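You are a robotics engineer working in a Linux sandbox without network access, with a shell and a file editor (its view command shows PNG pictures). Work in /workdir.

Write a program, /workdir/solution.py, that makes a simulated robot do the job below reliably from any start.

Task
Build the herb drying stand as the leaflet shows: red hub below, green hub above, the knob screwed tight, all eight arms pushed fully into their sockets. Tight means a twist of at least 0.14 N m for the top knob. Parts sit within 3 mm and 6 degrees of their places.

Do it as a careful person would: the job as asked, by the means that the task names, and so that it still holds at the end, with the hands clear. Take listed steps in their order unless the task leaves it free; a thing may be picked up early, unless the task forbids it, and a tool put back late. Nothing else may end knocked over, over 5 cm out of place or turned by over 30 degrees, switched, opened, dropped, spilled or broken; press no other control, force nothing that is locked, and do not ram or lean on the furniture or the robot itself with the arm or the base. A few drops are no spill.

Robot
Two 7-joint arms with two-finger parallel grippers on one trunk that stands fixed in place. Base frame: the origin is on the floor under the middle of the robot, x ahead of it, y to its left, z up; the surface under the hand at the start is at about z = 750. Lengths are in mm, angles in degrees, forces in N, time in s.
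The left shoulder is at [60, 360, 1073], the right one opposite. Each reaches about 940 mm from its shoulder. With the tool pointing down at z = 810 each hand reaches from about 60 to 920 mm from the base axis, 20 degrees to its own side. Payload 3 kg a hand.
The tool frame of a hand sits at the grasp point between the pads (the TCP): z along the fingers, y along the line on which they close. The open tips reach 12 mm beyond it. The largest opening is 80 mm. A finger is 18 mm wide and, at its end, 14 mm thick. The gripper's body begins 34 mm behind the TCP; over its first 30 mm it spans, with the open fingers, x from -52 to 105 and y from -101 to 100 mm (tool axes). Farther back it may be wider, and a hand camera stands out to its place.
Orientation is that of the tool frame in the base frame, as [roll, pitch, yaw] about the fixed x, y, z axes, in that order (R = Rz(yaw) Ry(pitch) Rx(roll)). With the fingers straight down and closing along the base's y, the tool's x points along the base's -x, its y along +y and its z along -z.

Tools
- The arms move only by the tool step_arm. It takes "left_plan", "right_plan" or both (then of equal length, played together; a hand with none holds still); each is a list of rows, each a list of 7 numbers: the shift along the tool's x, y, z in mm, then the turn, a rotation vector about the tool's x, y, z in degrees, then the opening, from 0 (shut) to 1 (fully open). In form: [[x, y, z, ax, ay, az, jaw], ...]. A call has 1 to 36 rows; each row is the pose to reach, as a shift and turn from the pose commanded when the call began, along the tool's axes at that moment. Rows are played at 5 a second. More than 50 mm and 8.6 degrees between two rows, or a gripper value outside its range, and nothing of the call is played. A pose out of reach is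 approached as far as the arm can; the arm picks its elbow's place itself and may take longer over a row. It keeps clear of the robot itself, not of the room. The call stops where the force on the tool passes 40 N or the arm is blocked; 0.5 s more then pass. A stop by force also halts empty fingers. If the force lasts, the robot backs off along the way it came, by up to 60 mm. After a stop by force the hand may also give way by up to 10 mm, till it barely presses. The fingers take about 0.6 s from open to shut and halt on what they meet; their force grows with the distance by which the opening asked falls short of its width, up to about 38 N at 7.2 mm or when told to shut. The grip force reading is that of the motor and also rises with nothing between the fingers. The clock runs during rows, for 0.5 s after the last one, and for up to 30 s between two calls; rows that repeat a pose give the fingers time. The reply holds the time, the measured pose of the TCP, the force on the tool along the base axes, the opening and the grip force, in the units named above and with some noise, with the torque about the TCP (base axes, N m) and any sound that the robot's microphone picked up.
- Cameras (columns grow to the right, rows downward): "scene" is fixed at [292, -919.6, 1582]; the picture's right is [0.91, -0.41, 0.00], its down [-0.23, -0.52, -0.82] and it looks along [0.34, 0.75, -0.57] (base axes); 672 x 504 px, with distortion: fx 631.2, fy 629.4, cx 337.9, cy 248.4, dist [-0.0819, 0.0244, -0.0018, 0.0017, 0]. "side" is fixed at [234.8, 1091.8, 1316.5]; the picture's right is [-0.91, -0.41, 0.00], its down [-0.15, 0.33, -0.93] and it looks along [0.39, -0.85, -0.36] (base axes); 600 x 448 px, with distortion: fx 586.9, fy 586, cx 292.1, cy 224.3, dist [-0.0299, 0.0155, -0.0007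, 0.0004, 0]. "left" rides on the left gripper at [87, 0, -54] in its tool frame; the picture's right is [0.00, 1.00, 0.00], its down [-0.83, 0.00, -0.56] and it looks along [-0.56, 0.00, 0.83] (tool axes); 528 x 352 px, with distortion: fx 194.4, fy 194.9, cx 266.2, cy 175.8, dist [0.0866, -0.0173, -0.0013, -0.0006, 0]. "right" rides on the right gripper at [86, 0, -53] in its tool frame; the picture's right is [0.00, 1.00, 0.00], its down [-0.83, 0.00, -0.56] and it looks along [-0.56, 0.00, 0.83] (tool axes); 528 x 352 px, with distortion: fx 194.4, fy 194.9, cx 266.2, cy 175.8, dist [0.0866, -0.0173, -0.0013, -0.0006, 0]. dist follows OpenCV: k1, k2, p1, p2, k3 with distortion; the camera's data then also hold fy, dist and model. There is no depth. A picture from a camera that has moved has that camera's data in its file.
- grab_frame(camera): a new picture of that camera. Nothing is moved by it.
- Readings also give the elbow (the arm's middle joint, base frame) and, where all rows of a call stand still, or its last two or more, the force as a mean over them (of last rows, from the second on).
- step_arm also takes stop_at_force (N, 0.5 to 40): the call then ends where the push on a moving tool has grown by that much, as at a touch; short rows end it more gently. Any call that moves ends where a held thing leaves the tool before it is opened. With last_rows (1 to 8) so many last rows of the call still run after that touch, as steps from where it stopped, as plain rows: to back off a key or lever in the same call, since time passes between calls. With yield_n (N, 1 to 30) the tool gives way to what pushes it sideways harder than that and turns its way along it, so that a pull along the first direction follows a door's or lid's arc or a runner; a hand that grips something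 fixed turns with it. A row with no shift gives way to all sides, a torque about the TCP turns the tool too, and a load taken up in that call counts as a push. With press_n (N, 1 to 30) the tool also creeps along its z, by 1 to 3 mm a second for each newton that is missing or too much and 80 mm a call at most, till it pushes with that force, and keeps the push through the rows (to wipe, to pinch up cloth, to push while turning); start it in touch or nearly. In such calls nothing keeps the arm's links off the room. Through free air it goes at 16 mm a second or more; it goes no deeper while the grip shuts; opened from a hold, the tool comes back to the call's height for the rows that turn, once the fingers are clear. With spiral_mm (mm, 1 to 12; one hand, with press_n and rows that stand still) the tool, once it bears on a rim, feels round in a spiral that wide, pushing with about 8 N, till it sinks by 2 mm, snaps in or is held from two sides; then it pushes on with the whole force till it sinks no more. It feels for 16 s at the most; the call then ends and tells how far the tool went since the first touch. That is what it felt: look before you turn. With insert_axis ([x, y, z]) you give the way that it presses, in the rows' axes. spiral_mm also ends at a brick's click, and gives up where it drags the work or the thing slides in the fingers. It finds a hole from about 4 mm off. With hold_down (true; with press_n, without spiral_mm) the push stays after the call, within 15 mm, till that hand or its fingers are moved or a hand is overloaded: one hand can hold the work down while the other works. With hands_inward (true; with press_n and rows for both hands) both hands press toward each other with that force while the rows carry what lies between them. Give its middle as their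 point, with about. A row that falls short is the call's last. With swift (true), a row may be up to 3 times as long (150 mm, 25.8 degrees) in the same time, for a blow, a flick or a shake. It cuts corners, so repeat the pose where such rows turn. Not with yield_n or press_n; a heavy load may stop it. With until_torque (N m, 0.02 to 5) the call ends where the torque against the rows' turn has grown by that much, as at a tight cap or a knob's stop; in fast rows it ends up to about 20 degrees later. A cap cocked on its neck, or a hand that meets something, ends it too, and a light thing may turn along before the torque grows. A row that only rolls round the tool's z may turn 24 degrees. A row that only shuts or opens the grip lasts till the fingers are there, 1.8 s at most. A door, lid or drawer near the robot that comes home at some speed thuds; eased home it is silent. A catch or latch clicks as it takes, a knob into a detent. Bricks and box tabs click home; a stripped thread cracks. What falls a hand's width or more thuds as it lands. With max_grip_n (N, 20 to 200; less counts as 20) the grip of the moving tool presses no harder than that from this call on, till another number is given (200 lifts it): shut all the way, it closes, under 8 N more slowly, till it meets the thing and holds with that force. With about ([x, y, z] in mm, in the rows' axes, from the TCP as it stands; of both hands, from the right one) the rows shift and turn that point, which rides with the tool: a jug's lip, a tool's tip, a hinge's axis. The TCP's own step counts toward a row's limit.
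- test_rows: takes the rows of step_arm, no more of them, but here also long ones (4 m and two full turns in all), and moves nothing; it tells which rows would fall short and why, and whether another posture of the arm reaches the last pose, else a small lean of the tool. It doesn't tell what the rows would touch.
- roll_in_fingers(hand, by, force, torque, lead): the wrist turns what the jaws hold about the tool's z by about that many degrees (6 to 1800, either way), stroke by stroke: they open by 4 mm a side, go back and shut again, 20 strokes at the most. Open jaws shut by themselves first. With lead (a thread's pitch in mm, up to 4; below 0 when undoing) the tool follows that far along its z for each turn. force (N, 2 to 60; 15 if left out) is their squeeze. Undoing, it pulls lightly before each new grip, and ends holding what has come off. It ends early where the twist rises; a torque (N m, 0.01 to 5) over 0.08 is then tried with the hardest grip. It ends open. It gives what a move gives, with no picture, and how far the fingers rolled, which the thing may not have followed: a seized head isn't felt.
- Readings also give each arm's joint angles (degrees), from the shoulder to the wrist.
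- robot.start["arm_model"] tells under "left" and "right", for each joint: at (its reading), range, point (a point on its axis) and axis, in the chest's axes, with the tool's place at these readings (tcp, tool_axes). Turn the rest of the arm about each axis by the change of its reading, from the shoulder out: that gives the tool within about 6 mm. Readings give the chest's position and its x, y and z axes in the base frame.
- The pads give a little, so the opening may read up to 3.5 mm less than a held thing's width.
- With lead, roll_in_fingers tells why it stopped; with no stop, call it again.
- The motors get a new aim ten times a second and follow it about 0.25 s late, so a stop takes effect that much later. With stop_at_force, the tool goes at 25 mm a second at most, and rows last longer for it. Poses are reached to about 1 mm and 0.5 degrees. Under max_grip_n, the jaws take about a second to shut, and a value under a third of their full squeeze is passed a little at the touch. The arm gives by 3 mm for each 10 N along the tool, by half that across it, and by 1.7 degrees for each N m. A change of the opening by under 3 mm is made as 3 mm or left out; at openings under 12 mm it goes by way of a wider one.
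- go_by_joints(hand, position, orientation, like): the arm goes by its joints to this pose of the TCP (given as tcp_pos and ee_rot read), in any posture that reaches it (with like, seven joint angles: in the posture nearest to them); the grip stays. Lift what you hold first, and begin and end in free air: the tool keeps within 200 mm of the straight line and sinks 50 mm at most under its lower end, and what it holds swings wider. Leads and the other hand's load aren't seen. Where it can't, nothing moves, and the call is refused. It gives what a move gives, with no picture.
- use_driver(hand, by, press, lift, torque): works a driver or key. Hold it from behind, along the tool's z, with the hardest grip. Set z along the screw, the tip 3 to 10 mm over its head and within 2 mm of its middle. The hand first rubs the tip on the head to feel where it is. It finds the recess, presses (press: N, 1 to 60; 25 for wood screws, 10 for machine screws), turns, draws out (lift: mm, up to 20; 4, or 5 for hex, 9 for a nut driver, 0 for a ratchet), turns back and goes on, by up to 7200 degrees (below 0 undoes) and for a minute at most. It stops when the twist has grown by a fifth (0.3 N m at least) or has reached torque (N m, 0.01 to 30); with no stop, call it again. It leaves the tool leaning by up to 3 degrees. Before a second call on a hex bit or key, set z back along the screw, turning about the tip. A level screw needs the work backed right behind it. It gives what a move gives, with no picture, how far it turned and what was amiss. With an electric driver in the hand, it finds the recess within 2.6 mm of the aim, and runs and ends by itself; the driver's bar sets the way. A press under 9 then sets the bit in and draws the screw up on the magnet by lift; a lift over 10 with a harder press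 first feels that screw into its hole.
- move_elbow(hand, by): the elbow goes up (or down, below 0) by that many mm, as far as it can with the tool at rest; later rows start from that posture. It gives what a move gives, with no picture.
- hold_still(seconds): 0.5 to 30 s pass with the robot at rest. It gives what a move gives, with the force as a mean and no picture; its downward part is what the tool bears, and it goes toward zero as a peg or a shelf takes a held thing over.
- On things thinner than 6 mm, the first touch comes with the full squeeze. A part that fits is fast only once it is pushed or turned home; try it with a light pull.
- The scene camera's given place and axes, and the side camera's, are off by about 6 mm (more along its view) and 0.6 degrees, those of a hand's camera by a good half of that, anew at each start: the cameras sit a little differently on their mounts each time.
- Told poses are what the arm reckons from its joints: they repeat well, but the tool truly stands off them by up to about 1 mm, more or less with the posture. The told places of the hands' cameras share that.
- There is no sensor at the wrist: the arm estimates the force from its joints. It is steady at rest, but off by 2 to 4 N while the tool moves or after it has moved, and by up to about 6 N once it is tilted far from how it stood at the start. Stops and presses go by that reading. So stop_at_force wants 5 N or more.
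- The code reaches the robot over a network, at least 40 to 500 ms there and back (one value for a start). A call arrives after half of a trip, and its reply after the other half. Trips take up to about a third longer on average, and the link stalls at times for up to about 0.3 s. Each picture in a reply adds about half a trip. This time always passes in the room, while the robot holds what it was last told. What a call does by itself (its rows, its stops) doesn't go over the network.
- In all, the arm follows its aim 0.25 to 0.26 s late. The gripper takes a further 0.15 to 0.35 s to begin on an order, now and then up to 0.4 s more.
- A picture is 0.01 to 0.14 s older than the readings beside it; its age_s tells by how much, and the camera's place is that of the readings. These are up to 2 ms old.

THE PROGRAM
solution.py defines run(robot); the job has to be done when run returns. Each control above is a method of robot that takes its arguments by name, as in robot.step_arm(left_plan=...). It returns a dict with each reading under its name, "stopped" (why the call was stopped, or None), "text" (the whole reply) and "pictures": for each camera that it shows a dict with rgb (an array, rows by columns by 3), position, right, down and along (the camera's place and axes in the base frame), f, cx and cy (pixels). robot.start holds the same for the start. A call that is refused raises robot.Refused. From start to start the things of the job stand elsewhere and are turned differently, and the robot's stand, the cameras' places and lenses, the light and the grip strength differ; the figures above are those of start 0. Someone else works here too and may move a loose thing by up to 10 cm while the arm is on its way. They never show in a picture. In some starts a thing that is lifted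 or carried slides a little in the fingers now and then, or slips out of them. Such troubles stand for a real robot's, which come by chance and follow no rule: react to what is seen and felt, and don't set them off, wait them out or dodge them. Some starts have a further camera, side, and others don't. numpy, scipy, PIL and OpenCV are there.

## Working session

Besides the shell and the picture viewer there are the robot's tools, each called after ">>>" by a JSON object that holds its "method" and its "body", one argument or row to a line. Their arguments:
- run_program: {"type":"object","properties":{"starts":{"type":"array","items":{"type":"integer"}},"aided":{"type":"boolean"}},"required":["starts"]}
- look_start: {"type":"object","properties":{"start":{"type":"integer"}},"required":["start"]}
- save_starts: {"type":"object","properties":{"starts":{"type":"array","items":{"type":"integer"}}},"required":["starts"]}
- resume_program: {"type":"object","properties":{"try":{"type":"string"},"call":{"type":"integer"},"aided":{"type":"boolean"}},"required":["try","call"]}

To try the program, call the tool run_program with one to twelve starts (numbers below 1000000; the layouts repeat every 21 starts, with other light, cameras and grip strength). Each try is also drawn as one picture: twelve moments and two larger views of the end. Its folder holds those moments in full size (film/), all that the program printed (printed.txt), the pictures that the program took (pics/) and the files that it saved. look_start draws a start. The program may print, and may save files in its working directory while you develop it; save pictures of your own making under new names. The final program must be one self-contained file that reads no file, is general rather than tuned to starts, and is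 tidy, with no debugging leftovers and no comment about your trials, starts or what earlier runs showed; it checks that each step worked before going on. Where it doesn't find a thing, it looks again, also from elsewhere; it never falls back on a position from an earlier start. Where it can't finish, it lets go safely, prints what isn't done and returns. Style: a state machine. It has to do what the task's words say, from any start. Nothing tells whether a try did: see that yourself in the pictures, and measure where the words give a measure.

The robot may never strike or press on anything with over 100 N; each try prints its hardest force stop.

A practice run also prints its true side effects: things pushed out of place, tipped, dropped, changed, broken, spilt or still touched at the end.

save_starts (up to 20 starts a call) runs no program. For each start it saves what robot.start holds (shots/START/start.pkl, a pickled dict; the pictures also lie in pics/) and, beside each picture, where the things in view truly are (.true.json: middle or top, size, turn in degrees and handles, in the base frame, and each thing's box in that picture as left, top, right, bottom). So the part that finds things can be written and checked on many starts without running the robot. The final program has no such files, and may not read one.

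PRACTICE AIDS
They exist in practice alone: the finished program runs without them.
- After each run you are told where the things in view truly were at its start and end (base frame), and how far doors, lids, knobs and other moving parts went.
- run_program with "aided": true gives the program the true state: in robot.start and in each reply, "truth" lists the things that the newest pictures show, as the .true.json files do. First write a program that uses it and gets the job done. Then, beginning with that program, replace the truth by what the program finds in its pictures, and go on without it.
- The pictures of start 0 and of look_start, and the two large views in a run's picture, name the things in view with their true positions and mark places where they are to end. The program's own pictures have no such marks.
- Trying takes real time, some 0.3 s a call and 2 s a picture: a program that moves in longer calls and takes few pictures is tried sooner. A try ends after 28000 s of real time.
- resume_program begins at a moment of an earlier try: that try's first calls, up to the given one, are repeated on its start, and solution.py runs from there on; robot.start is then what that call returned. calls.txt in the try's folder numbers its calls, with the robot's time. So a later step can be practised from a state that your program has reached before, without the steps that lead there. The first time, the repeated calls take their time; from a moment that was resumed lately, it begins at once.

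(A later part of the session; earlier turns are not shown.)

```bash
cd /workdir && ls -la . src dev && wc -l src/*.py && cat src/a_geometry.py src/b_shape.py src/c_parts.py
```

```text
.:
total 124
drwxr-xr-x  8 agent agent  4096 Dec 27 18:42 .
drwxr-xr-x 22 root  root   4096 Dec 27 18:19 ..
drwxr-xr-x  2 agent agent  4096 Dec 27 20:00 dev
drwxr-xr-x  2 agent agent  4096 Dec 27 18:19 pics
drwxr-xr-x 25 agent agent  4096 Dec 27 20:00 runs
drwxr-xr-x 26 agent agent  4096 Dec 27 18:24 shots
-rw-r--r--  1 agent agent 91664 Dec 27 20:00 solution.py
drwxr-xr-x  2 agent agent  4096 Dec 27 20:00 src
drwxr-xr-x  3 agent agent  4096 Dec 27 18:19 start0

dev:
total 108
drwxr-xr-x 2 agent agent 4096 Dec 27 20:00 .
drwxr-xr-x 8 agent agent 4096 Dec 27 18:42 ..
-rw-r--r-- 1 agent agent 1162 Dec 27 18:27 base.py
-rw-r--r-- 1 agent agent  304 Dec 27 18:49 build.py
-rw-r--r-- 1 agent agent 1801 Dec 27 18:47 col.py
-rw-r--r-- 1 agent agent 3220 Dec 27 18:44 geo.py
-rw-r--r-- 1 agent agent 5594 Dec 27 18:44 geo1.py
-rw-r--r-- 1 agent agent  917 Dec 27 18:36 kin0.py
-rw-r--r-- 1 agent agent  223 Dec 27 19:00 m.py
-rw-r--r-- 1 agent agent  668 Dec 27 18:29 mont.py
-rw-r--r-- 1 agent agent 1179 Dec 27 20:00 show.py
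-rw-r--r-- 1 agent agent 4638 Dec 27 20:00 spy.py
-rw-r--r-- 1 agent agent 1882 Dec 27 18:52 t1.py
-rw-r--r-- 1 agent agent  754 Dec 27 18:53 t2.py
-rw-r--r-- 1 agent agent  977 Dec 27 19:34 t3.py
-rw-r--r-- 1 agent agent  646 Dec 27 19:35 t4.py
-rw-r--r-- 1 agent agent 2476 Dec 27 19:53 t5.py
-rw-r--r-- 1 agent agent  772 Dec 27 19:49 t6.py
-rw-r--r-- 1 agent agent 1851 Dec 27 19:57 t7.py
-rw-r--r-- 1 agent agent 1085 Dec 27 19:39 tab.py
-rw-r--r-- 1 agent agent 6142 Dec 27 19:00 x0.py
-rw-r--r-- 1 agent agent 1832 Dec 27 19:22 x1.py
-rw-r--r-- 1 agent agent  329 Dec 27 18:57 x2.py
-rw-r--r-- 1 agent agent 1224 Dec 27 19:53 x3.py

src:
total 116
drwxr-xr-x 2 agent agent  4096 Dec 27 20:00 .
drwxr-xr-x 8 agent agent  4096 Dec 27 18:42 ..
-rw-r--r-- 1 agent agent  1893 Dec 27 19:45 a_geometry.py
-rw-r--r-- 1 agent agent  7199 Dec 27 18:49 b_shape.py
-rw-r--r-- 1 agent agent  3901 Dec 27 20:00 c_parts.py
-rw-r--r-- 1 agent agent 11845 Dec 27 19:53 d_vision.py
-rw-r--r-- 1 agent agent  4401 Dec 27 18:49 e_arm.py
-rw-r--r-- 1 agent agent  3475 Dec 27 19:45 f_rig.py
-rw-r--r-- 1 agent agent  8208 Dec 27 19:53 g_room.py
-rw-r--r-- 1 agent agent  8259 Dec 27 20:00 h_find.py
-rw-r--r-- 1 agent agent  7724 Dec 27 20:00 i_plan.py
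-rw-r--r-- 1 agent agent  9495 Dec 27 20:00 j_bench.py
-rw-r--r-- 1 agent agent 15916 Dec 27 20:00 k_skills.py
-rw-r--r-- 1 agent agent  4708 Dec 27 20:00 l_job.py
   75 src/a_geometry.py
  138 src/b_shape.py
  111 src/c_parts.py
  238 src/d_vision.py
   85 src/e_arm.py
   72 src/f_rig.py
  154 src/g_room.py
  155 src/h_find.py
  175 src/i_plan.py
  186 src/j_bench.py
  302 src/k_skills.py
  131 src/l_job.py
 1822 total
from functools import lru_cache
from itertools import product
from operator import itemgetter
from typing import NamedTuple

import cv2
import numpy as np
from scipy.spatial import cKDTree
from scipy.spatial.transform import Rotation

X, Y, Z = np.eye(3)
first = itemgetter(0)


# ----------------------------------------------------------------------------
# Poses: 4 x 4 matrices, lengths in mm, angles in degrees
# ----------------------------------------------------------------------------

def unit(v):
    v = np.asarray(v, float)
    return v / np.maximum(np.linalg.norm(v, axis=-1, keepdims=True), 1e-12)


def pose(place=(0, 0, 0), axes=None):
    T = np.eye(4)
    T[:3, 3] = place
    if axes is not None:
        T[:3, :3] = axes
    return T


def shift(x=0.0, y=0.0, z=0.0):
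    return pose((x, y, z))


def turn(axis, degrees=1.0):
    return pose(axes=Rotation.from_rotvec(np.asarray(axis, float) * degrees, degrees=True).as_matrix())


def nudge(step):
    """The pose of a shift and a rotation vector."""
    return pose(step[:3]) @ turn(step[3:])


def inverse(T):
    return pose(-T[:3, :3].T @ T[:3, 3], T[:3, :3].T)


def between(A, B):
    """Shift and rotation vector that lead from pose A to pose B, in A's axes."""
    T = inverse(A) @ B
    return np.r_[T[:3, 3], Rotation.from_matrix(T[:3, :3]).as_rotvec(degrees=True)]


def apply(T, points):
    return np.asarray(points, float) @ T[:3, :3].T + T[:3, 3]


def angle(a, b):
    return np.degrees(np.arccos(np.clip(unit(a) @ unit(b), -1, 1)))


def heading(v):
    return np.degrees(np.arctan2(v[1], v[0]))


def wrap(degrees, period=360.0):
    return (degrees + period / 2) % period - period / 2


def frame(place, z, x):
    """The pose whose z axis is z and whose x axis is as near to x as can be."""
    z = unit(z)
    y = unit(np.cross(z, x))
    return pose(place, np.column_stack([np.cross(y, z), y, z]))


# ----------------------------------------------------------------------------
# Shapes: solids that hide things, and the edges that they show in a picture
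# ----------------------------------------------------------------------------

CREASE, HOLE = 0, 1


class Shape:
    def __init__(self, colour, spacing=2.0):
        self.colour = colour
        self.spacing = spacing
        self.marks = np.zeros((0, 10))   # point, tangent, way into the hole, kind
        self.rings = np.zeros((0, 8))    # centre, axis, radius, slope
        self.cones = np.zeros((0, 9))    # base, axis, length, radius, slope
        self.boxes = np.zeros((0, 15))   # centre, three axes, half sizes
        self.eggs = []                   # centre, half sizes

    def _steps(self, length, least=1):
        n = max(least, int(round(length / self.spacing)))
        return (np.arange(n) + 0.5) / n

    def _mark(self, T, points, tangents, inward, kind):
        R = T[:3, :3].T
        rows = np.column_stack([apply(T, points), tangents @ R, inward @ R, np.full(len(points), kind)])
        self.marks = np.vstack([self.marks, rows])

    def line(self, T, a, b, kind=CREASE, inward=Z):
        a, b = np.asarray(a, float), np.asarray(b, float)
        spacing = 0.5 if kind == HOLE else 1.0
        s = 0.08 + 0.84 * self._steps(np.linalg.norm(b - a) / spacing, 2)[:, None]
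        self._mark(T, a + s * (b - a), np.tile(unit(b - a), (len(s), 1)), np.tile(inward, (len(s), 1)), kind)

    def circle(self, T, z, r, kind=CREASE):
        a = 2 * np.pi * self._steps(2 * np.pi * r, 12)
        out = np.column_stack([np.cos(a), np.sin(a), 0 * a])
        self._mark(T, r * out + z * Z, np.cross(Z, out), -out, kind)

    def square_hole(self, T, z, half):
        for k in range(4):
            self.line(T @ turn(Z, 90 * k), (half, -half, z), (half, half, z), HOLE, -X)

    def turned(self, T, profile, sharp=(), outline=True):
        """A solid of revolution about T's z from (z, radius) pairs; sharp lists the pairs that show a rim."""
        for (z0, r0), (z1, r1) in zip(profile, profile[1:]):
            if z1 - z0 < 1e-6:
                continue
            slope = (r1 - r0) / (z1 - z0)
            self.cones = np.vstack([self.cones, np.r_[apply(T, z0 * Z), T[:3, 2], z1 - z0, r0, slope]])
            for s in self._steps(z1 - z0) if outline else ():
                ring = np.r_[apply(T, (z0 + s * (z1 - z0)) * Z), T[:3, 2], r0 + s * (r1 - r0), slope]
                self.rings = np.vstack([self.rings, ring])
        for k in sharp:
            self.circle(T, *profile[k])

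    def block(self, T, low, high, edges=True):
        low, high = np.asarray(low, float), np.asarray(high, float)
        self.boxes = np.vstack([self.boxes, np.r_[apply(T, (low + high) / 2), T[:3, :3].T.ravel(), (high - low) / 2]])
        for k in range(3) if edges else ():
            for u in (low, high):
                for v in (low, high):
                    a = low.copy()
                    a[(k + 1) % 3], a[(k + 2) % 3] = u[(k + 1) % 3], v[(k + 2) % 3]
                    b = a.copy()
                    b[k] = high[k]
                    self.line(T, a, b)

    def egg(self, z, radius, height):
        self.eggs.append((z * Z, np.array([radius, radius, height])))
        a = np.linspace(0.2, np.pi - 0.2, 8)
        self.turned(shift(z=z), list(zip(-height * np.cos(a), radius * np.sin(a))), outline=False)

    def edges(self, eye):
        """Edge points as seen from eye (own frame): rows like marks, and which of them exist."""
        centre, axis, r, slope = self.rings[:, :3], self.rings[:, 3:6], self.rings[:, 6:7], self.rings[:, 7:]
        d = centre - eye
        along = np.sum(d * axis, 1, keepdims=True)
        across = d - along * axis
        cos = (slope * along - r) / np.maximum(np.linalg.norm(across, axis=1, keepdims=True), 1e-6)
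        real = np.abs(cos[:, 0]) < 0.98
        cos = np.clip(cos, -1, 1)
        rows = [self.marks]
        for sign in (1, -1):
            out = cos * unit(across) + sign * np.sqrt(1 - cos ** 2) * np.cross(axis, unit(across))
            rows.append(np.column_stack([centre + r * out, unit(axis + slope * out), -out, 0 * r]))
        for centre, size in self.eggs:
            e = (eye - centre) / size
            a = np.linspace(0, 2 * np.pi, 48, endpoint=False)
            out = np.column_stack([np.cos(a), np.sin(a)]) @ frame(e, e, X + 0.37 * Y)[:3, :2].T
            points = centre + size * (e / (e @ e) + np.sqrt(1 - 1 / (e @ e)) * out)
            rows.append(np.column_stack([points, unit(size * np.cross(e, out)), -out, 0 * a]))
        return np.vstack(rows), np.r_[np.ones(len(self.marks), bool), real, real, np.ones(48 * len(self.eggs), bool)]

    def hit(self, eye, rays, reach, grow=0.0):
        """Which of the unit rays from eye meet the shape within reach, the shape grown by some mm."""
        found = np.zeros(len(rays), bool)
        reach = np.broadcast_to(reach, len(rays))[:, None]
        if len(self.cones):
            axis, length, radius, slope = self.cones[:, 3:6], *self.cones[:, 6:].T
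            e = eye - self.cones[:, :3]
            z0 = np.sum(e * axis, 1)
            dz = rays @ axis.T
            dz = np.where(np.abs(dz) < 1e-9, 1e-9, dz)
            ta, tb = (-grow - z0) / dz, (length + grow - z0) / dz
            t0, t1 = np.maximum(np.minimum(ta, tb), 0), np.minimum(np.maximum(ta, tb), reach)
            r0 = radius + grow * np.hypot(1, slope) + slope * z0
            a = 1 - dz ** 2 * (1 + slope ** 2)
            b = rays @ e.T - z0 * dz - r0 * slope * dz
            c = np.sum(e * e, 1) - z0 ** 2 - r0 ** 2
            mid = np.minimum(np.maximum(-b / np.where(np.abs(a) < 1e-9, 1e-9, a), t0), t1)
            inside = np.min([(a * t + 2 * b) * t + c for t in (t0, t1, mid)], axis=0) < 0
            found |= np.any(inside & (t0 < t1) & (length + 2 * grow > 0), 1)
        for box in self.boxes:
            axes, half = box[3:12].reshape(3, 3), box[12:] + grow
            e, d = axes @ (eye - box[:3]), rays @ axes.T
            d = np.where(np.abs(d) < 1e-9, 1e-9, d)
            ta, tb = (-half - e) / d, (half - e) / d
            found |= np.maximum(np.minimum(ta, tb).max(1), 0) < np.minimum(np.maximum(ta, tb).min(1), reach[:, 0])
        return found

    def cloud(self, spacing=6.0):
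        """Points all over the surface."""
        def spread(low, high):
            return np.linspace(low, high, int(np.ceil((high - low) / spacing)) + 1)
        points = []
        for cone in self.cones:
            length, radius, slope = cone[6:]
            T = frame(cone[:3], cone[3:6], X + 0.37 * Y + 0.11 * Z)
            for z in spread(0, length * np.hypot(1, slope)) / np.hypot(1, slope):
                r = radius + slope * z
                a = spread(0, 2 * np.pi * r)[1:] / r
                points.append(apply(T, np.column_stack([r * np.cos(a), r * np.sin(a), z + 0 * a])))
        for box in self.boxes:
            grid = np.stack(np.meshgrid(*[spread(-h, h) for h in box[12:]]), -1).reshape(-1, 3)
            skin = grid[np.any(np.abs(grid) > box[12:] - 1e-6, 1)]
            points.append(box[:3] + skin @ box[3:12].reshape(3, 3))
        return np.vstack(points)


# ----------------------------------------------------------------------------
# The kit and the gripper. Each part's z is its axis, its origin at its lower end.
# ----------------------------------------------------------------------------

HERE = np.eye(4)
HUBS = ("red", "green")
ARM_LENGTH = 130.0
SOCKET_RISE = 15.0
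SOCKET_DEPTH = 18.3
POST_SQUARE_TOP, POST_TOP = 209.0, 221.0
SEAT = {"post": 6.0, "red": 133.0, "spacer": 159.0, "green": 189.0, "knob": 215.0}   # heights over the foot's sole


def socket(hub, k):
    """The mouth of a hub's socket in the hub's frame: z points out of it, x upward."""
    bearing = 90 * k + (45 if hub == "green" else 0)
    return turn(Z, bearing) @ shift(z=6.0) @ turn(Y, 90 - SOCKET_RISE) @ turn(Z, 180) @ shift(z=40.0)


def foot_shape():
    s = Shape("iron", 3.0)
    s.turned(HERE, [(0, 60.3), (3.5, 60.3), (14, 28), (20, 20.7), (28, 20.7)], sharp=(0, 1, 4))
    s.square_hole(HERE, 28, 9.1)
    return s


def post_shape():
    s = Shape("wood")
    s.block(HERE, (-8.9, -8.9, 0), (8.9, 8.9, 22))
    s.turned(HERE, [(22, 15), (34, 15), (40, 11.2), (68, 12.6), (109.5, 10.6), (115.3, 15), (127, 15)], sharp=(0, 6))
    s.block(HERE, (-7, -7, 127), (7, 7, POST_SQUARE_TOP))
    s.turned(HERE, [(POST_SQUARE_TOP, 2.7), (POST_TOP, 2.7)], outline=False)
    return s


def hub_shape(colour):
    s = Shape(colour)
    s.turned(HERE, [(0, 16.9), (26, 16.9)], sharp=(0, 1))
    for z in (0, 26):
        s.square_hole(HERE, z, 7.25)
    for k in range(4):
        s.turned(socket(colour, k), [(-25, 9.25), (0, 9.25)], sharp=(1,))
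        s.circle(socket(colour, k), 0, 6.25, HOLE)
    return s


def spacer_shape():
    s = Shape("brown")
    s.turned(HERE, [(0, 14.9), (30, 14.9)], sharp=(0, 1))
    for z in (0, 30):
        s.circle(HERE, z, 10.45, HOLE)
    return s


def knob_shape():
    s = Shape("brass", 1.5)
    s.turned(HERE, [(0, 13), (3, 13), (6, 9)], sharp=(0,))
    s.egg(18.0, 14.3, 14.6)
    return s


def arm_shape():
    s = Shape("wood", 2.5)
    s.turned(HERE, [(0, 5.2), (0.8, 6), (ARM_LENGTH - 0.8, 6), (ARM_LENGTH, 5.2)], sharp=(0, 3))
    return s


def rest_shape():
    s = Shape("wood")
    s.block(HERE, (-14, -14, -5), (1, 14, 5), edges=False)
    return s


def gripper_shape(width, camera=True):
    """The hand in its tool frame; the first two boxes are the finger tips."""
    s = Shape("rubber", 1.0)
    for low, high in (((-9.5, 0, -7), (9.5, 14, 12)), ((-10, 7, -22), (10, 22, -7)), ((-11, 3, -34), (11, 27, -22))):
        for T in (HERE, turn(Z, 180)):
            s.block(T @ shift(y=width / 2), low, high, edges=False)
    s.block(HERE, (-22, -96, -45), (22, 96, -34), edges=False)
    s.block(HERE, (-31, -102, -100), (31, 102, -45), edges=False)
    s.block(HERE, (-53, -20, -82), (-31, 20, -38), edges=False)
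    s.block(HERE, (-55, -55, -160), (55, 55, -100), edges=False)
    if camera:
        s.block(HERE, (68, -15, -78), (108, 15, -38), edges=False)
        s.block(HERE, (31, -6, -92), (70, 6, -58), edges=False)
    return s


SHAPES = {"foot": foot_shape(), "post": post_shape(), "red": hub_shape("red"), "green": hub_shape("green"),
          "spacer": spacer_shape(), "knob": knob_shape(), "arm": arm_shape(), "rest": rest_shape()}
CLOUDS = {kind: shape.cloud() for kind, shape in SHAPES.items()}
MIDDLE = {"foot": 10.0, "post": 100.0, "red": 13.0, "green": 13.0, "spacer": 15.0, "knob": 17.0,
          "arm": ARM_LENGTH / 2, "rest": 0.0}


class Body:
    """A thing and its pose: in the base frame, or in the tool frame of the hand that holds it."""

    def __init__(self, kind, T, hand=None, shape=None):
        self.kind, self.T, self.hand = kind, T, hand
        self.shape = shape or SHAPES[kind]

    def placed(self, tools):
        return self.T if self.hand is None else tools[self.hand] @ self.T

    @property
    def middle(self):
        return apply(self.T, MIDDLE[self.kind] * Z)
```

```bash
cd /workdir && cat src/d_vision.py src/e_arm.py
```

```text
# ----------------------------------------------------------------------------
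# Vision: colours, and poses from edges
# ----------------------------------------------------------------------------

def ramp(value, none, full):
    return np.clip((value - none) / (full - none), 0, 1)


def likeness(rgb, colour):
    """How much each pixel looks like a material, from 0 to 1."""
    r, g, b = np.moveaxis(np.maximum(rgb, 0) + 6.0, -1, 0)
    warm, cool, top = np.log(r / g), np.log(b / g), np.maximum(np.maximum(r, g), b)
    if colour == "red":
        return ramp(warm, 0.42, 0.7) * ramp(warm + cool, -0.15, 0.15)
    if colour == "green":
        return ramp(warm, -0.1, -0.25) * ramp(cool, -0.12, -0.3)
    if colour == "wood":
        return ramp(warm - cool, 0.15, 0.4) * ramp(warm, 0.0, 0.1) * ramp(warm, 0.8, 0.6) * ramp(top, 45, 80)
    if colour == "brass":
        return ramp(cool, -0.35, -0.7) * ramp(warm, -0.05, 0.08) * ramp(warm, 0.7, 0.5)
    if colour == "brown":
        return ramp(warm, 0.18, 0.35) * ramp(warm, 1.0, 0.8) * ramp(cool, -0.15, -0.35) * ramp(top, 190, 140)
    if colour == "iron":
        return ramp(warm - cool, -0.12, 0.08) * ramp(warm - cool, 0.75, 0.5) * ramp(top, 210, 160)
    if colour == "rubber":
        return ramp(top, 140, 90)
    return ramp(warm - cool, 0.16, 0.02) * ramp(cool, -0.2, -0.1) * ramp(top, 35, 60)   # the blue mat


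def camera_pose(picture):
    return frame(picture["position"], picture["along"], picture["right"])


def behind(eye, points, bodies, tools, grow):
    """Which points (base frame) one of the bodies, grown by some mm, hides from eye."""
    rays, reach = unit(points - eye), np.linalg.norm(points - eye, axis=1)
    found = np.zeros(len(points), bool)
    for body in bodies:
        back = inverse(body.placed(tools))
        found |= body.shape.hit(apply(back, eye), rays @ back[:3, :3].T, reach - 2.5 * grow, grow)
    return found


class View:
    """One picture of a hand's camera, with where both hands stood."""

    def __init__(self, picture, side, tools, widths, mounts):
        self.side, self.tools, self.mounts = side, tools, mounts
        self.width = widths[side]
        self.rgb = np.asarray(picture["rgb"], np.float32)
        self.lens = np.array([[picture["f"], 0, picture["cx"]],
                              [0, picture.get("fy", picture["f"]), picture["cy"]], [0, 0, 1.0]])
        self.dist = np.asarray(picture.get("dist", np.zeros(5)), float)
        self.hands = [Body("hand", HERE, s, gripper_shape(widths[s], s != side)) for s in tools]

    @property
    def eye(self):
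        return self.tools[self.side] @ self.mounts[self.side]

    def project(self, points):
        """Pixels of points that are given in the camera's frame."""
        x, y = np.clip(points[:, :2] / np.maximum(points[:, 2:], 1.0), -1.9, 1.9).T
        k1, k2, p1, p2, k3 = self.dist
        r2 = np.minimum(x * x + y * y, 3.6)
        gain = 1 + r2 * (k1 + r2 * (k2 + r2 * k3))
        bent = np.column_stack([x * gain + 2 * p1 * x * y + p2 * (r2 + 2 * x * x),
                                y * gain + 2 * p2 * x * y + p1 * (r2 + 2 * y * y)])
        return bent * np.diag(self.lens)[:2] + self.lens[:2, 2]

    def within(self, pixels, margin=5):
        return np.all((pixels > margin) & (pixels < np.array(self.rgb.shape[1::-1]) - 1 - margin), axis=-1)

    def sample(self, pixels):
        pixels = pixels.astype(np.float32)
        return cv2.remap(self.rgb, pixels[..., 0], pixels[..., 1], cv2.INTER_CUBIC, borderMode=cv2.BORDER_REPLICATE)

    def hidden(self, points, bodies):
        return behind(self.eye[:3, 3], points, bodies + self.hands, self.tools, 1.0)


class Edges:
    """The edges that a body should show in a view, and what the picture has near them."""

    def __init__(self, view, eye, body, others):
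        self.view, self.shape = view, body.shape
        placed = body.placed(view.tools)
        T = inverse(eye) @ placed
        origin = inverse(T)[:3, 3]
        rows, keep = body.shape.edges(origin)
        seen = apply(T, rows[:, :3])
        keep &= (seen[:, 2] > 15) & view.within(view.project(seen))
        rows = rows[keep]
        reach = np.linalg.norm(rows[:, :3] - origin, axis=1)
        rays = unit(rows[:, :3] - origin)
        keep = ~body.shape.hit(origin, rays, reach - 0.5, -0.15)
        keep[keep] = ~view.hidden(apply(placed, rows[keep, :3]), [b for b in others if b is not body])
        keep &= np.linalg.norm(np.cross(rays, rows[:, 3:6]), axis=1) > 0.15
        rows, rays = rows[keep], rays[keep]

        across = unit(np.cross(rays, rows[:, 3:6]))
        one, two = (body.shape.hit(origin, unit(rays + s * across * 1.5 / view.lens[0, 0]), 1e4) for s in (1, -1))
        self.outline = (one != two) & (rows[:, 9] != HOLE)
        self.hole = rows[:, 9] == HOLE
        flip = np.where(self.hole, np.sum(across * rows[:, 6:9], 1) < 0, one & ~two)
        across[flip] *= -1

        self.points = apply(T, rows[:, :3])
        self.pixels = view.project(self.points)
        along = view.project(apply(T, rows[:, :3] + 0.1 * rows[:, 3:6])) - self.pixels
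        self.normals = unit(along[:, ::-1] * (1, -1))
        outward = view.project(apply(T, rows[:, :3] + 0.1 * across)) - self.pixels
        self.normals *= np.where(np.sum(outward * self.normals, 1) < 0, -1, 1)[:, None]

    def search(self, span):
        """For each point the offset (px) of the best edge within span along its normal, and its weight."""
        steps = np.arange(-span - 3, span + 3.01, 0.5)
        line = self.pixels[:, None] + steps[:, None] * self.normals[:, None]
        along = (self.normals[:, ::-1] * (1, -1))[:, None]
        profile = sum(self.view.sample(line + k * along) for k in (-1, 0, 1)) / 3
        n = len(steps) - 10

        def at(values, k):
            return values[:, 5 + k:5 + k + n]

        change = (at(profile, 2) - at(profile, -2)) / 2 + at(profile, 1) - at(profile, -1)
        strength = np.linalg.norm(change, axis=2)
        like = likeness(profile, self.shape.colour)
        inner, outer = (at(like, -3) + at(like, -5)) / 2, (at(like, 3) + at(like, 5)) / 2
        fits = np.where(self.outline[:, None], (0.05 + inner) * (1 - 0.75 * outer), 0.1 + 0.4 * np.maximum(inner, outer))
        fits = np.where(self.hole[:, None], (change.sum(2) < 0) * (0.3 + 0.7 * inner), fits)
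        worth = fits * ramp(strength, 6, 40)
        peak = np.zeros_like(strength, bool)
        peak[:, 1:-1] = (strength[:, 1:-1] >= strength[:, :-2]) & (strength[:, 1:-1] > strength[:, 2:])
        offsets = steps[5:-5]
        best = np.argmax(peak * worth * strength ** 0.3 * np.exp(-(offsets / span) ** 2), 1).clip(1, n - 2)
        row = np.arange(len(best))
        a, b, c = (strength[row, best + k] for k in (-1, 0, 1))
        fine = 0.25 * np.clip((a - c) / np.minimum(a - 2 * b + c, -1e-6), -1, 1)
        return offsets[best] + fine, (peak * worth)[row, best]

    def slopes(self, T):
        """How the points move along their normals (px) as a frame at T (camera's frame) shifts and turns."""
        gradient = np.column_stack([np.sum((self.view.project(self.points + 0.05 * d) - self.pixels) * self.normals, 1)
                                    for d in (X, Y, Z)]) / 0.05 @ T[:3, :3]
        return np.hstack([gradient, np.radians(np.cross(apply(inverse(T), self.points), gradient))])


class Free:
    """Bodies whose common pose is to be measured, and how far it may be off along and about the axes of pivot.

    Riders move with them, but their edges are not looked at."""

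    def __init__(self, bodies, spread, pivot=None, riders=()):
        self.bodies, self.riders, self.spread = bodies, list(riders), np.asarray(spread, float)
        self.pivot = bodies[0].T @ shift(z=MIDDLE[bodies[0].kind]) if pivot is None else pivot
        self.rests = [inverse(self.pivot) @ body.T for body in bodies + self.riders]
        self.step = np.zeros(6)
        self.tally = np.zeros((1, 2))   # for each view, how many edge points were expected and how many found

    def place(self, step):
        self.step = step
        for body, rest in zip(self.bodies + self.riders, self.rests):
            body.T = self.pivot @ nudge(step) @ rest

    def match(self, views=slice(None)):
        """The share of the expected edges that were found."""
        expected, found = self.tally[views].sum(0)
        return found / max(expected, 20)

    def lever(self, point, tools):
        """How a point (base frame) that rides with the bodies moves with their step."""
        T = self.bodies[0].placed(tools) @ inverse(self.rests[0])
        return T[:3, :3] @ np.hstack([np.eye(3), np.radians(np.cross(np.eye(3), apply(inverse(T), point))).T])


VIEW_SPREAD = np.array([0.35, 0.35, 0.35, 0.08, 0.08, 0.08, 0.15])   # camera's pose and the outlines' bias (px)
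MOUNT_SPREAD = np.array([4.0, 4.0, 5.0, 0.4, 0.4, 0.4])


def fit(views, free, others=(), spans=(6, 4, 3, 2, 2), told_mount=None):
    """Moves the free bodies until their edges lie on those of the views; gives the covariance of their steps.

    With told_mount, the mount of the views' camera is measured too."""
    moving = [body for f in free for body in f.bodies]
    others = moving + [body for body in others if body not in moving]
    lead = 6 * len(free) + 6
    spread = np.concatenate([f.spread for f in free] + [MOUNT_SPREAD] + [VIEW_SPREAD] * len(views))
    drift = np.zeros((len(views), 7))
    mounts, side = views[0].mounts, views[0].side
    for span in spans:
        off = np.zeros(6) if told_mount is None else between(told_mount, mounts[side])
        H = np.diag(spread ** -2.0)
        pull = -np.concatenate([f.step for f in free] + [off, drift.ravel()]) / spread ** 2
        for i, f in enumerate(free):
            f.tally = np.zeros((len(views), 2))
            for (v, view), (body, rest) in product(enumerate(views), zip(f.bodies, f.rests)):
                eye = view.eye @ nudge(drift[v, :6])
                edges = Edges(view, eye, body, others)
                if len(edges.points) < 4:
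                    continue
                offset, weight = edges.search(span)
                miss = offset - drift[v, 6] * edges.outline
                J = np.zeros((len(miss), len(spread)))
                J[:, 6 * i:6 * i + 6] = edges.slopes(inverse(eye) @ body.placed(view.tools) @ inverse(rest))
                camera = -edges.slopes(HERE)
                J[:, lead - 6:lead] = camera * (told_mount is not None)
                J[:, lead + 7 * v:lead + 7 * v + 7] = np.column_stack([camera, edges.outline])
                plain = edges.outline | edges.hole
                f.tally[v] += plain.sum(), np.sum(plain * ramp(weight, 0.02, 0.3) * ramp(np.abs(miss), 1.6, 0.8))
                weight = weight / (1 + (miss / (0.3 * span)) ** 2) ** 1.5 / 0.7 ** 2
                H += J.T @ (J * weight[:, None])
                pull += J.T @ (weight * miss)
        variances = np.linalg.inv(H)
        step = variances @ pull
        drift += step[lead:].reshape(-1, 7)
        if told_mount is not None:
            mounts[side] = mounts[side] @ nudge(step[lead - 6:lead])
        for i, f in enumerate(free):
            f.place(f.step + step[6 * i:6 * i + 6])
    return variances


def measure(views, free, others=(), tries=6, enough=0.85):
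    """Fits from the believed pose, and from others near it as long as the match is poor; gives the best match."""
    dice = np.random.default_rng(tries)
    begin, best = free.step, None
    for k in range(tries):
        free.place(begin + dice.normal(size=6) * free.spread * 0.7 * (k > 0))
        fit(views, [free], others)
        if best is None or free.match() > best[0] + 0.01:
            best = free.match(), free.step, free.tally
        if best[0] > enough:
            break
    free.place(best[1])
    free.tally = best[2]
    return best[0]


# ----------------------------------------------------------------------------
# The arms: postures, and how near they come to things
# ----------------------------------------------------------------------------

SIDES = ("left", "right")
SIGN = {"left": 1.0, "right": -1.0}
OTHER = {"left": "right", "right": "left"}
DOWN = turn(Y, 180)
JOINT_LOW = np.array([-164, -99, -164, 6, -164, -33, -209.0])
JOINT_HIGH = np.array([164, 99, 164, 174, 164, 179, 119.0])
UPPER_ARM, FOREARM, ELBOW_OFFSET, WRIST_OFFSET, HAND_LENGTH = 316.0, 384.0, 82.5, 88.0, 207.0


def spin(axis, radians):
    """Rotation matrices about one of the axes 0, 1, 2."""
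    radians = np.asarray(radians, float)
    R = np.zeros(radians.shape + (3, 3))
    i, j = (axis + 1) % 3, (axis + 2) % 3
    R[..., axis, axis] = 1
    R[..., i, i] = R[..., j, j] = np.cos(radians)
    R[..., j, i] = np.sin(radians)
    R[..., i, j] = -R[..., j, i]
    return R


class Linkage:
    """One arm's kinematics; joint angles as the robot reads them."""

    def __init__(self, side, chest):
        self.shoulder = np.asarray(chest, float) + (60.0, 360.0 * SIGN[side], 0.0)
        self.sense = np.array([-SIGN[side], 1, -SIGN[side], -1, -SIGN[side], -1, -SIGN[side]])
        self.zero = np.array([0, 0, 0, 0, 0, 180.0, 0])

    def forward(self, joints):
        """Elbows, wrists and tool poses for rows of joint angles."""
        q = np.radians(np.atleast_2d(joints) * self.sense + self.zero).T
        R = spin(2, q[0]) @ spin(1, q[1]) @ spin(2, q[2])
        elbow = self.shoulder + R @ (ELBOW_OFFSET, 0, UPPER_ARM)
        R = R @ spin(1, -q[3])
        wrist = elbow + R @ (-ELBOW_OFFSET, 0, FOREARM)
        R = R @ spin(2, q[4]) @ spin(1, -q[5])
        tools = np.tile(HERE, (len(wrist), 1, 1))
        tools[:, :3, 3] = wrist + R @ (WRIST_OFFSET, 0, -HAND_LENGTH)
        tools[:, :3, :3] = R @ DOWN[:3, :3] @ spin(2, q[6])
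        return elbow, wrist, tools

    def postures(self, T):
        """The postures within the joints' ranges that put the tool at T, as rows of joint angles."""
        last = np.radians(np.arange(JOINT_LOW[6], JOINT_HIGH[6], 1.5) * self.sense[6])
        R6 = T[:3, :3] @ spin(2, -last) @ DOWN[:3, :3]
        back = np.einsum("nji,nj->ni", R6, self.shoulder - T[:3, 3] + R6 @ (WRIST_OFFSET, 0, -HAND_LENGTH))
        a, b = np.hypot(UPPER_ARM, ELBOW_OFFSET), np.hypot(FOREARM, ELBOW_OFFSET)
        cos = (np.sum(back ** 2, 1) - a * a - b * b) / (2 * a * b)
        q4 = -np.arccos(cos.clip(-1, 1)) - np.arctan2(ELBOW_OFFSET, UPPER_ARM) - np.arctan2(ELBOW_OFFSET, FOREARM)
        sx, _, sz = (spin(1, q4) @ (-ELBOW_OFFSET, 0, -UPPER_ARM) + (ELBOW_OFFSET, 0, -FOREARM)).T
        ok = (np.abs(cos) < 1) & (np.abs(back[:, 1]) < np.abs(sx))
        q5 = np.arcsin(-back[ok, 1] / sx[ok])
        q5 = np.r_[q5, np.pi - q5]
        last, R6, back, q4, sx, sz = (np.concatenate([v[ok], v[ok]]) for v in (last, R6, back, q4, sx, sz))
        q6 = np.arctan2(back[:, 0], back[:, 2]) - np.arctan2(sx * np.cos(q5), sz)
        R = R6 @ spin(1, q6) @ spin(2, -q5) @ spin(1, q4)
        q1, q2, q3 = np.arctan2(R[:, 1, 2], R[:, 0, 2]), np.arccos(R[:, 2, 2].clip(-1, 1)), np.arctan2(R[:, 2, 1], -R[:, 2, 0])
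        q = np.vstack([np.column_stack([q1 + k * np.pi, q2 * (1 - 2 * k), q3 + k * np.pi, q4, q5, q6, last]) for k in (0, 1)])
        middle = (JOINT_LOW + JOINT_HIGH) / 2
        joints = middle + wrap((np.degrees(q) - self.zero) * self.sense - middle)
        return joints[np.all((joints > JOINT_LOW + 2) & (joints < JOINT_HIGH - 2), 1) & (joints[:, 3] > 35)]

    @staticmethod
    def strain(joints):
        """How awkward postures are: near a joint's end, stretched out or with the elbow swung far."""
        room = np.minimum(joints - JOINT_LOW, JOINT_HIGH - joints)
        return (3 * np.sum(ramp(room, 25, 0) ** 2, -1) + 4 * ramp(joints[..., 3], 65, 35) ** 2
                + (joints[..., 2] / 50) ** 2 + (joints[..., 0] / 120) ** 2 + (joints[..., 4] / 160) ** 2)

    def easiest(self, T, near=None, bond=1.0):
        """The strain and joint angles of the best posture for T, kept close to near if given."""
        joints = self.postures(T)
        if not len(joints):
            return np.inf, None
        cost = self.strain(joints)
        if near is not None:
            cost = cost + bond * np.sum(((joints - near) / 60) ** 2, 1)
        return cost.min(), joints[cost.argmin()]
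```

```bash
cd /workdir && cat src/f_rig.py src/g_room.py
```

```text
# ----------------------------------------------------------------------------
# The robot: readings, rows and pictures
# ----------------------------------------------------------------------------

FULL_OPENING = 80.0


def line(A, B, pace=45.0, swing=8.0):
    """Poses from A (left out) straight to B, at most pace mm and swing degrees apart."""
    step = between(A, B)
    n = int(np.ceil(max(np.linalg.norm(step[:3]) / pace, np.linalg.norm(step[3:]) / swing, 1)))
    return [A @ nudge(step * k / n) for k in range(1, n + 1)]


class Rig:
    def __init__(self, robot):
        self.robot = robot
        self.links = {s: Linkage(s, robot.start["chest position"]) for s in SIDES}
        self.tools, self.widths, self.joints, self.forces, self.torques = {}, {}, {}, {}, {}
        self.read(robot.start)
        self.openings = dict(self.widths)
        self.told_mounts = {s: inverse(self.tools[s]) @ camera_pose(robot.start["pictures"][s]) for s in SIDES}
        self.mounts = dict(self.told_mounts)

    def read(self, reply):
        self.reply = reply
        for s in SIDES:
            axes = Rotation.from_euler("xyz", reply[s + "_ee_rot"], degrees=True).as_matrix()
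            self.tools[s] = pose(reply[s + "_tcp_pos"], axes)
            self.widths[s] = float(reply[s + "_width"])
            self.joints[s] = np.array(reply[s + "_joint angles"], float)
            self.forces[s] = np.array(reply[s + "_force"], float)
            self.torques[s] = np.array(reply[s + "_ft_torque"], float)
        return reply["stopped"] if "stopped" in reply else None

    def play(self, paths, **options):
        """Takes the hands through lists of poses; tells why it was stopped, if it was."""
        count = max(len(path) for path in paths.values())
        paths = {s: path + path[-1:] * (count - len(path)) for s, path in paths.items()}
        for begin in range(0, count, 20):
            plans = {}
            for s, path in paths.items():
                start = self.tools[s] if begin == 0 else path[begin - 1]
                jaw = float(np.clip(self.openings[s] / FULL_OPENING, 0, 1))
                plans[s + "_plan"] = [[*map(float, between(start, T)), jaw] for T in path[begin:begin + 20]]
            stopped = self.read(self.robot.step_arm(**plans, **options))
            if stopped:
                return stopped
        return None

    def go(self, goals, pace=45.0, swing=8.0, rest=0, **options):
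        return self.play({s: line(self.tools[s], T, pace, swing) + [T] * rest for s, T in goals.items()}, **options)

    def still(self, sides, rows=1, **options):
        """Rows that leave the commanded poses as they are."""
        plans = {s + "_plan": [[0.0] * 6 + [float(np.clip(self.openings[s] / FULL_OPENING, 0, 1))]] * rows for s in sides}
        return self.read(self.robot.step_arm(**plans, **options))

    def grip(self, openings, **options):
        self.openings.update(openings)
        return self.still(openings, 2, **options)

    def swing_to(self, side, T, joints):
        angles = Rotation.from_matrix(T[:3, :3]).as_euler("xyz", degrees=True)
        return self.read(self.robot.go_by_joints(hand=side, position=T[:3, 3].tolist(), orientation=angles.tolist(),
                                                 like=joints.tolist()))

    def look(self, side):
        picture = self.robot.grab_frame(camera=side)["pictures"][side]
        return View(picture, side, dict(self.tools), dict(self.widths), self.mounts)


# ----------------------------------------------------------------------------
# Free space: clearances, ways and places to look from
# ----------------------------------------------------------------------------

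CORNERS = np.array([(i, j, k) for i in (-1, 1) for j in (-1, 1) for k in (-1, 1)], float)
HAND_CLOUD = gripper_shape(60).cloud(16.0)
FAR_AWAY = 1e4 * Z
BALL_RADII = np.array([48, 48, 50, 62, 78, 72, 65, 65, 70.0])


def arm_balls(link, joints):
    """Centres of balls that cover an arm from the back of the hand to the elbow."""
    elbow, wrist, tool = (v[0] for v in link.forward(joints))
    return np.vstack([apply(tool, np.outer((-150, -190, -225), Z)), wrist + np.outer(np.linspace(0, 1, 6), elbow - wrist)])


class Board:
    """The work board: the pose of its top's middle and its half sizes. The leaflet leans back behind it."""
    THICKNESS, RIM = 9.0, 10.0

    def __init__(self, T, half):
        self.T, self.half, self.top = T, np.asarray(half, float), T[2, 3]

    def inside(self, points):
        """How far points lie inside the board's outline."""
        return (self.half - np.abs(apply(inverse(self.T), points)[..., :2])).min(-1)

    def height(self, points):
        return self.top - self.THICKNESS * (self.inside(points) < -2)

    def gap(self, points, headroom=0.0):
        x, y, z = apply(inverse(self.T), points).T
        before = self.half[0] + 58 + 0.5 * z - x + np.clip(np.abs(y) - 280, 0, 100)
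        return np.minimum(points[:, 2] - self.height(points) - headroom, before)


class Space:
    """The room as one hand meets it; the other hand counts at each of the tool poses in visits.

    Headroom keeps the hand that much higher over the board, where things may lie that it doesn't know of."""

    def __init__(self, rig, board, side, bodies, visits, headroom):
        self.link, self.board, self.headroom, other = rig.links[side], board, headroom, OTHER[side]
        carried = np.vstack([HAND_CLOUD] + [apply(b.T, CLOUDS[b.kind]) for b in bodies if b.hand == other])
        clouds = [apply(b.T, CLOUDS[b.kind]) for b in bodies if b.hand is None] + [apply(T, carried) for T in visits]
        self.points = np.vstack(clouds + [FAR_AWAY])
        self.tree = cKDTree(self.points)
        balls = arm_balls(rig.links[other], rig.joints[other]) - rig.tools[other][:3, 3]
        self.balls = np.vstack([balls + place for place in [T[:3, 3] for T in visits] or [FAR_AWAY]])
        self.radii = np.resize(BALL_RADII, len(self.balls)) + 10
        self.load = np.vstack([apply(b.T, CLOUDS[b.kind][::3]) for b in bodies if b.hand == side] + [np.zeros((0, 3))])

    def hand_gap(self, T, width):
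        """The hand's least distance from anything; the body counts as a little bigger than it is."""
        boxes = hand_boxes(round(width))
        centres, halves = boxes[:, :3], boxes[:, 12:] + 3.0 * (np.arange(len(boxes)) >= 6)[:, None]
        gap = self.board.gap(apply(T, (centres[:, None] + CORNERS * halves[:, None]).reshape(-1, 3)), self.headroom).min()
        near = self.tree.query_ball_point(apply(T, -70 * Z), 190)
        points = apply(inverse(T), np.vstack([self.points[near], self.balls]))
        beyond = np.abs(points[:, None] - centres) - halves
        distance = (np.linalg.norm(np.maximum(beyond, 0), axis=2) + np.minimum(beyond.max(2), 0)).min(1)
        distance[len(near):] -= self.radii
        return min(gap, distance.min(), 50.0)

    def arm_gap(self, joints):
        balls = arm_balls(self.link, joints)
        apart = np.linalg.norm(balls[:, None] - self.balls, axis=2) - self.radii
        return np.min(np.min([self.tree.query(balls)[0], self.board.gap(balls), apart.min(1)], 0) - BALL_RADII)

    def load_gap(self, T):
        if not len(self.load):
            return np.inf
        points = apply(T, self.load)
        apart = np.linalg.norm(points[:, None] - self.balls, axis=2) - self.radii
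        return min(self.tree.query(points, distance_upper_bound=60)[0].min() - 4, self.board.gap(points, self.headroom).min(), apart.min())

    def gap(self, joints, width):
        T = self.link.forward(joints)[2][0]
        return min(self.hand_gap(T, width), self.arm_gap(joints), self.load_gap(T))

    def clear(self, stops, width, margin):
        """Whether a way through postures keeps the margin; at its ends it may be as near as they are."""
        ends = [min(self.gap(q, width), margin) - 2 for q in (stops[0], stops[-1])]
        way = np.vstack([np.linspace(a, b, 2 + int(np.abs(b - a) @ JOINT_LEVERS / 25))[1:] for a, b in zip(stops, stops[1:])])
        gone = np.cumsum(np.abs(np.diff(np.vstack([stops[0], way]), axis=0)) @ JOINT_LEVERS)
        wanted = np.minimum(np.minimum(ends[0] + 0.08 * gone, ends[1] + 0.08 * (gone[-1] - gone)), margin)
        order = np.argsort(np.arange(len(way)) * 0.618 % 1)
        return all(self.gap(way[k], width) >= wanted[k] for k in order)

    def route(self, start, goal, width):
        """Postures through which the joints take the arm clear of everything to goal, or None."""
        def moved(joints, offset):
            return self.link.easiest(shift(*offset) @ self.link.forward(joints)[2][0], joints, 4.0)[1]

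        ways = [[]]
        middle = (start + goal) / 2
        aside = np.sign(self.link.shoulder[1])
        for offset in ((0, 0, 60), (-40, 0, 120), (-110, 40 * aside, 80), (-90, 0, 200), (-30, 110 * aside, 90),
                       (-200, 100 * aside, 160), (-180, 0, 280)):
            a, m, b = (moved(q, offset) for q in (start, middle, goal))
            ways += [way for way in ([m], [a], [b], [a, b], [a, m, b]) if all(q is not None for q in way)]
        ways = [[start] + way + [goal] for way in ways]
        ways.sort(key=lambda way: np.sum(np.abs(np.diff(way, axis=0)) @ JOINT_LEVERS) + 100 * len(way))
        for margin in (28, 14):
            for way in ways:
                if self.clear(way, width, margin):
                    return way[1:]
        return None


JOINT_LEVERS = np.radians([700, 700, 350, 450, 220, 240, 130])   # mm that the hand may go for a degree of each joint


@lru_cache(maxsize=None)
def hand_boxes(width):
    return gripper_shape(width).boxes


def vantage(rig, space, side, points, bodies, wish, distance, seed):
    """A tool pose and posture from which the hand's camera has a good view of points, or None.

    wish rates the way from the points to the camera, and the tool's pose: the lower, the better."""
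    dice = np.random.default_rng(seed)
    target, link, mount = points.mean(0), rig.links[side], rig.mounts[side]
    hands = [Body("hand", HERE, s, gripper_shape(rig.widths[s], s != side)) for s in SIDES]
    options = []
    for yaw, slant, lean, u, v, far in dice.uniform((-180, -180, 0, -0.8, -0.6, distance[0]),
                                                    (180, 180, 1, 0.8, 0.25, distance[1]), (1500, 6)):
        T = turn(turn(Z, slant)[:3, 0], 65 * lean) @ turn(Z, yaw) @ DOWN
        T[:3, 3] = target - apply(T @ mount, far * unit((u, v, 1)))
        eye = T @ mount
        seen = apply(inverse(eye), points)
        outside = np.mean((np.abs(seen[:, 0]) > 1.12 * seen[:, 2]) | (np.abs(seen[:, 1]) > 0.78 * seen[:, 2]))
        reach = np.linalg.norm(apply(T, -HAND_LENGTH * Z) - link.shoulder)
        if reach < 795 and T[2, 3] > space.board.top + 35:
            cost = 8 * outside + 0.6 * u * u + (far - distance[0]) / 70 + 0.4 * lean ** 2
            options.append((cost + wish(unit(eye[:3, 3] - target), T), T))
    options.sort(key=lambda option: option[0])
    best = (np.inf, None, None)
    for cost, T in options[:400]:
        if cost > best[0]:
            break
        gap = space.hand_gap(T, rig.widths[side])
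        strain, joints = link.easiest(T, rig.joints[side], 0.12) if gap > 14 else (np.inf, None)
        if cost + strain > best[0] or joints is None:
            continue
        gap = min(gap, space.arm_gap(joints), space.load_gap(T))
        covered = behind((T @ mount)[:3, 3], points, bodies + hands, {**rig.tools, side: T}, 2.0).mean()
        cost += strain + 6 * covered + 2 * ramp(gap, 35, 14)
        if gap > 14 and cost < best[0]:
            best = cost, T, joints
    return None if best[1] is None else best[1:]
```

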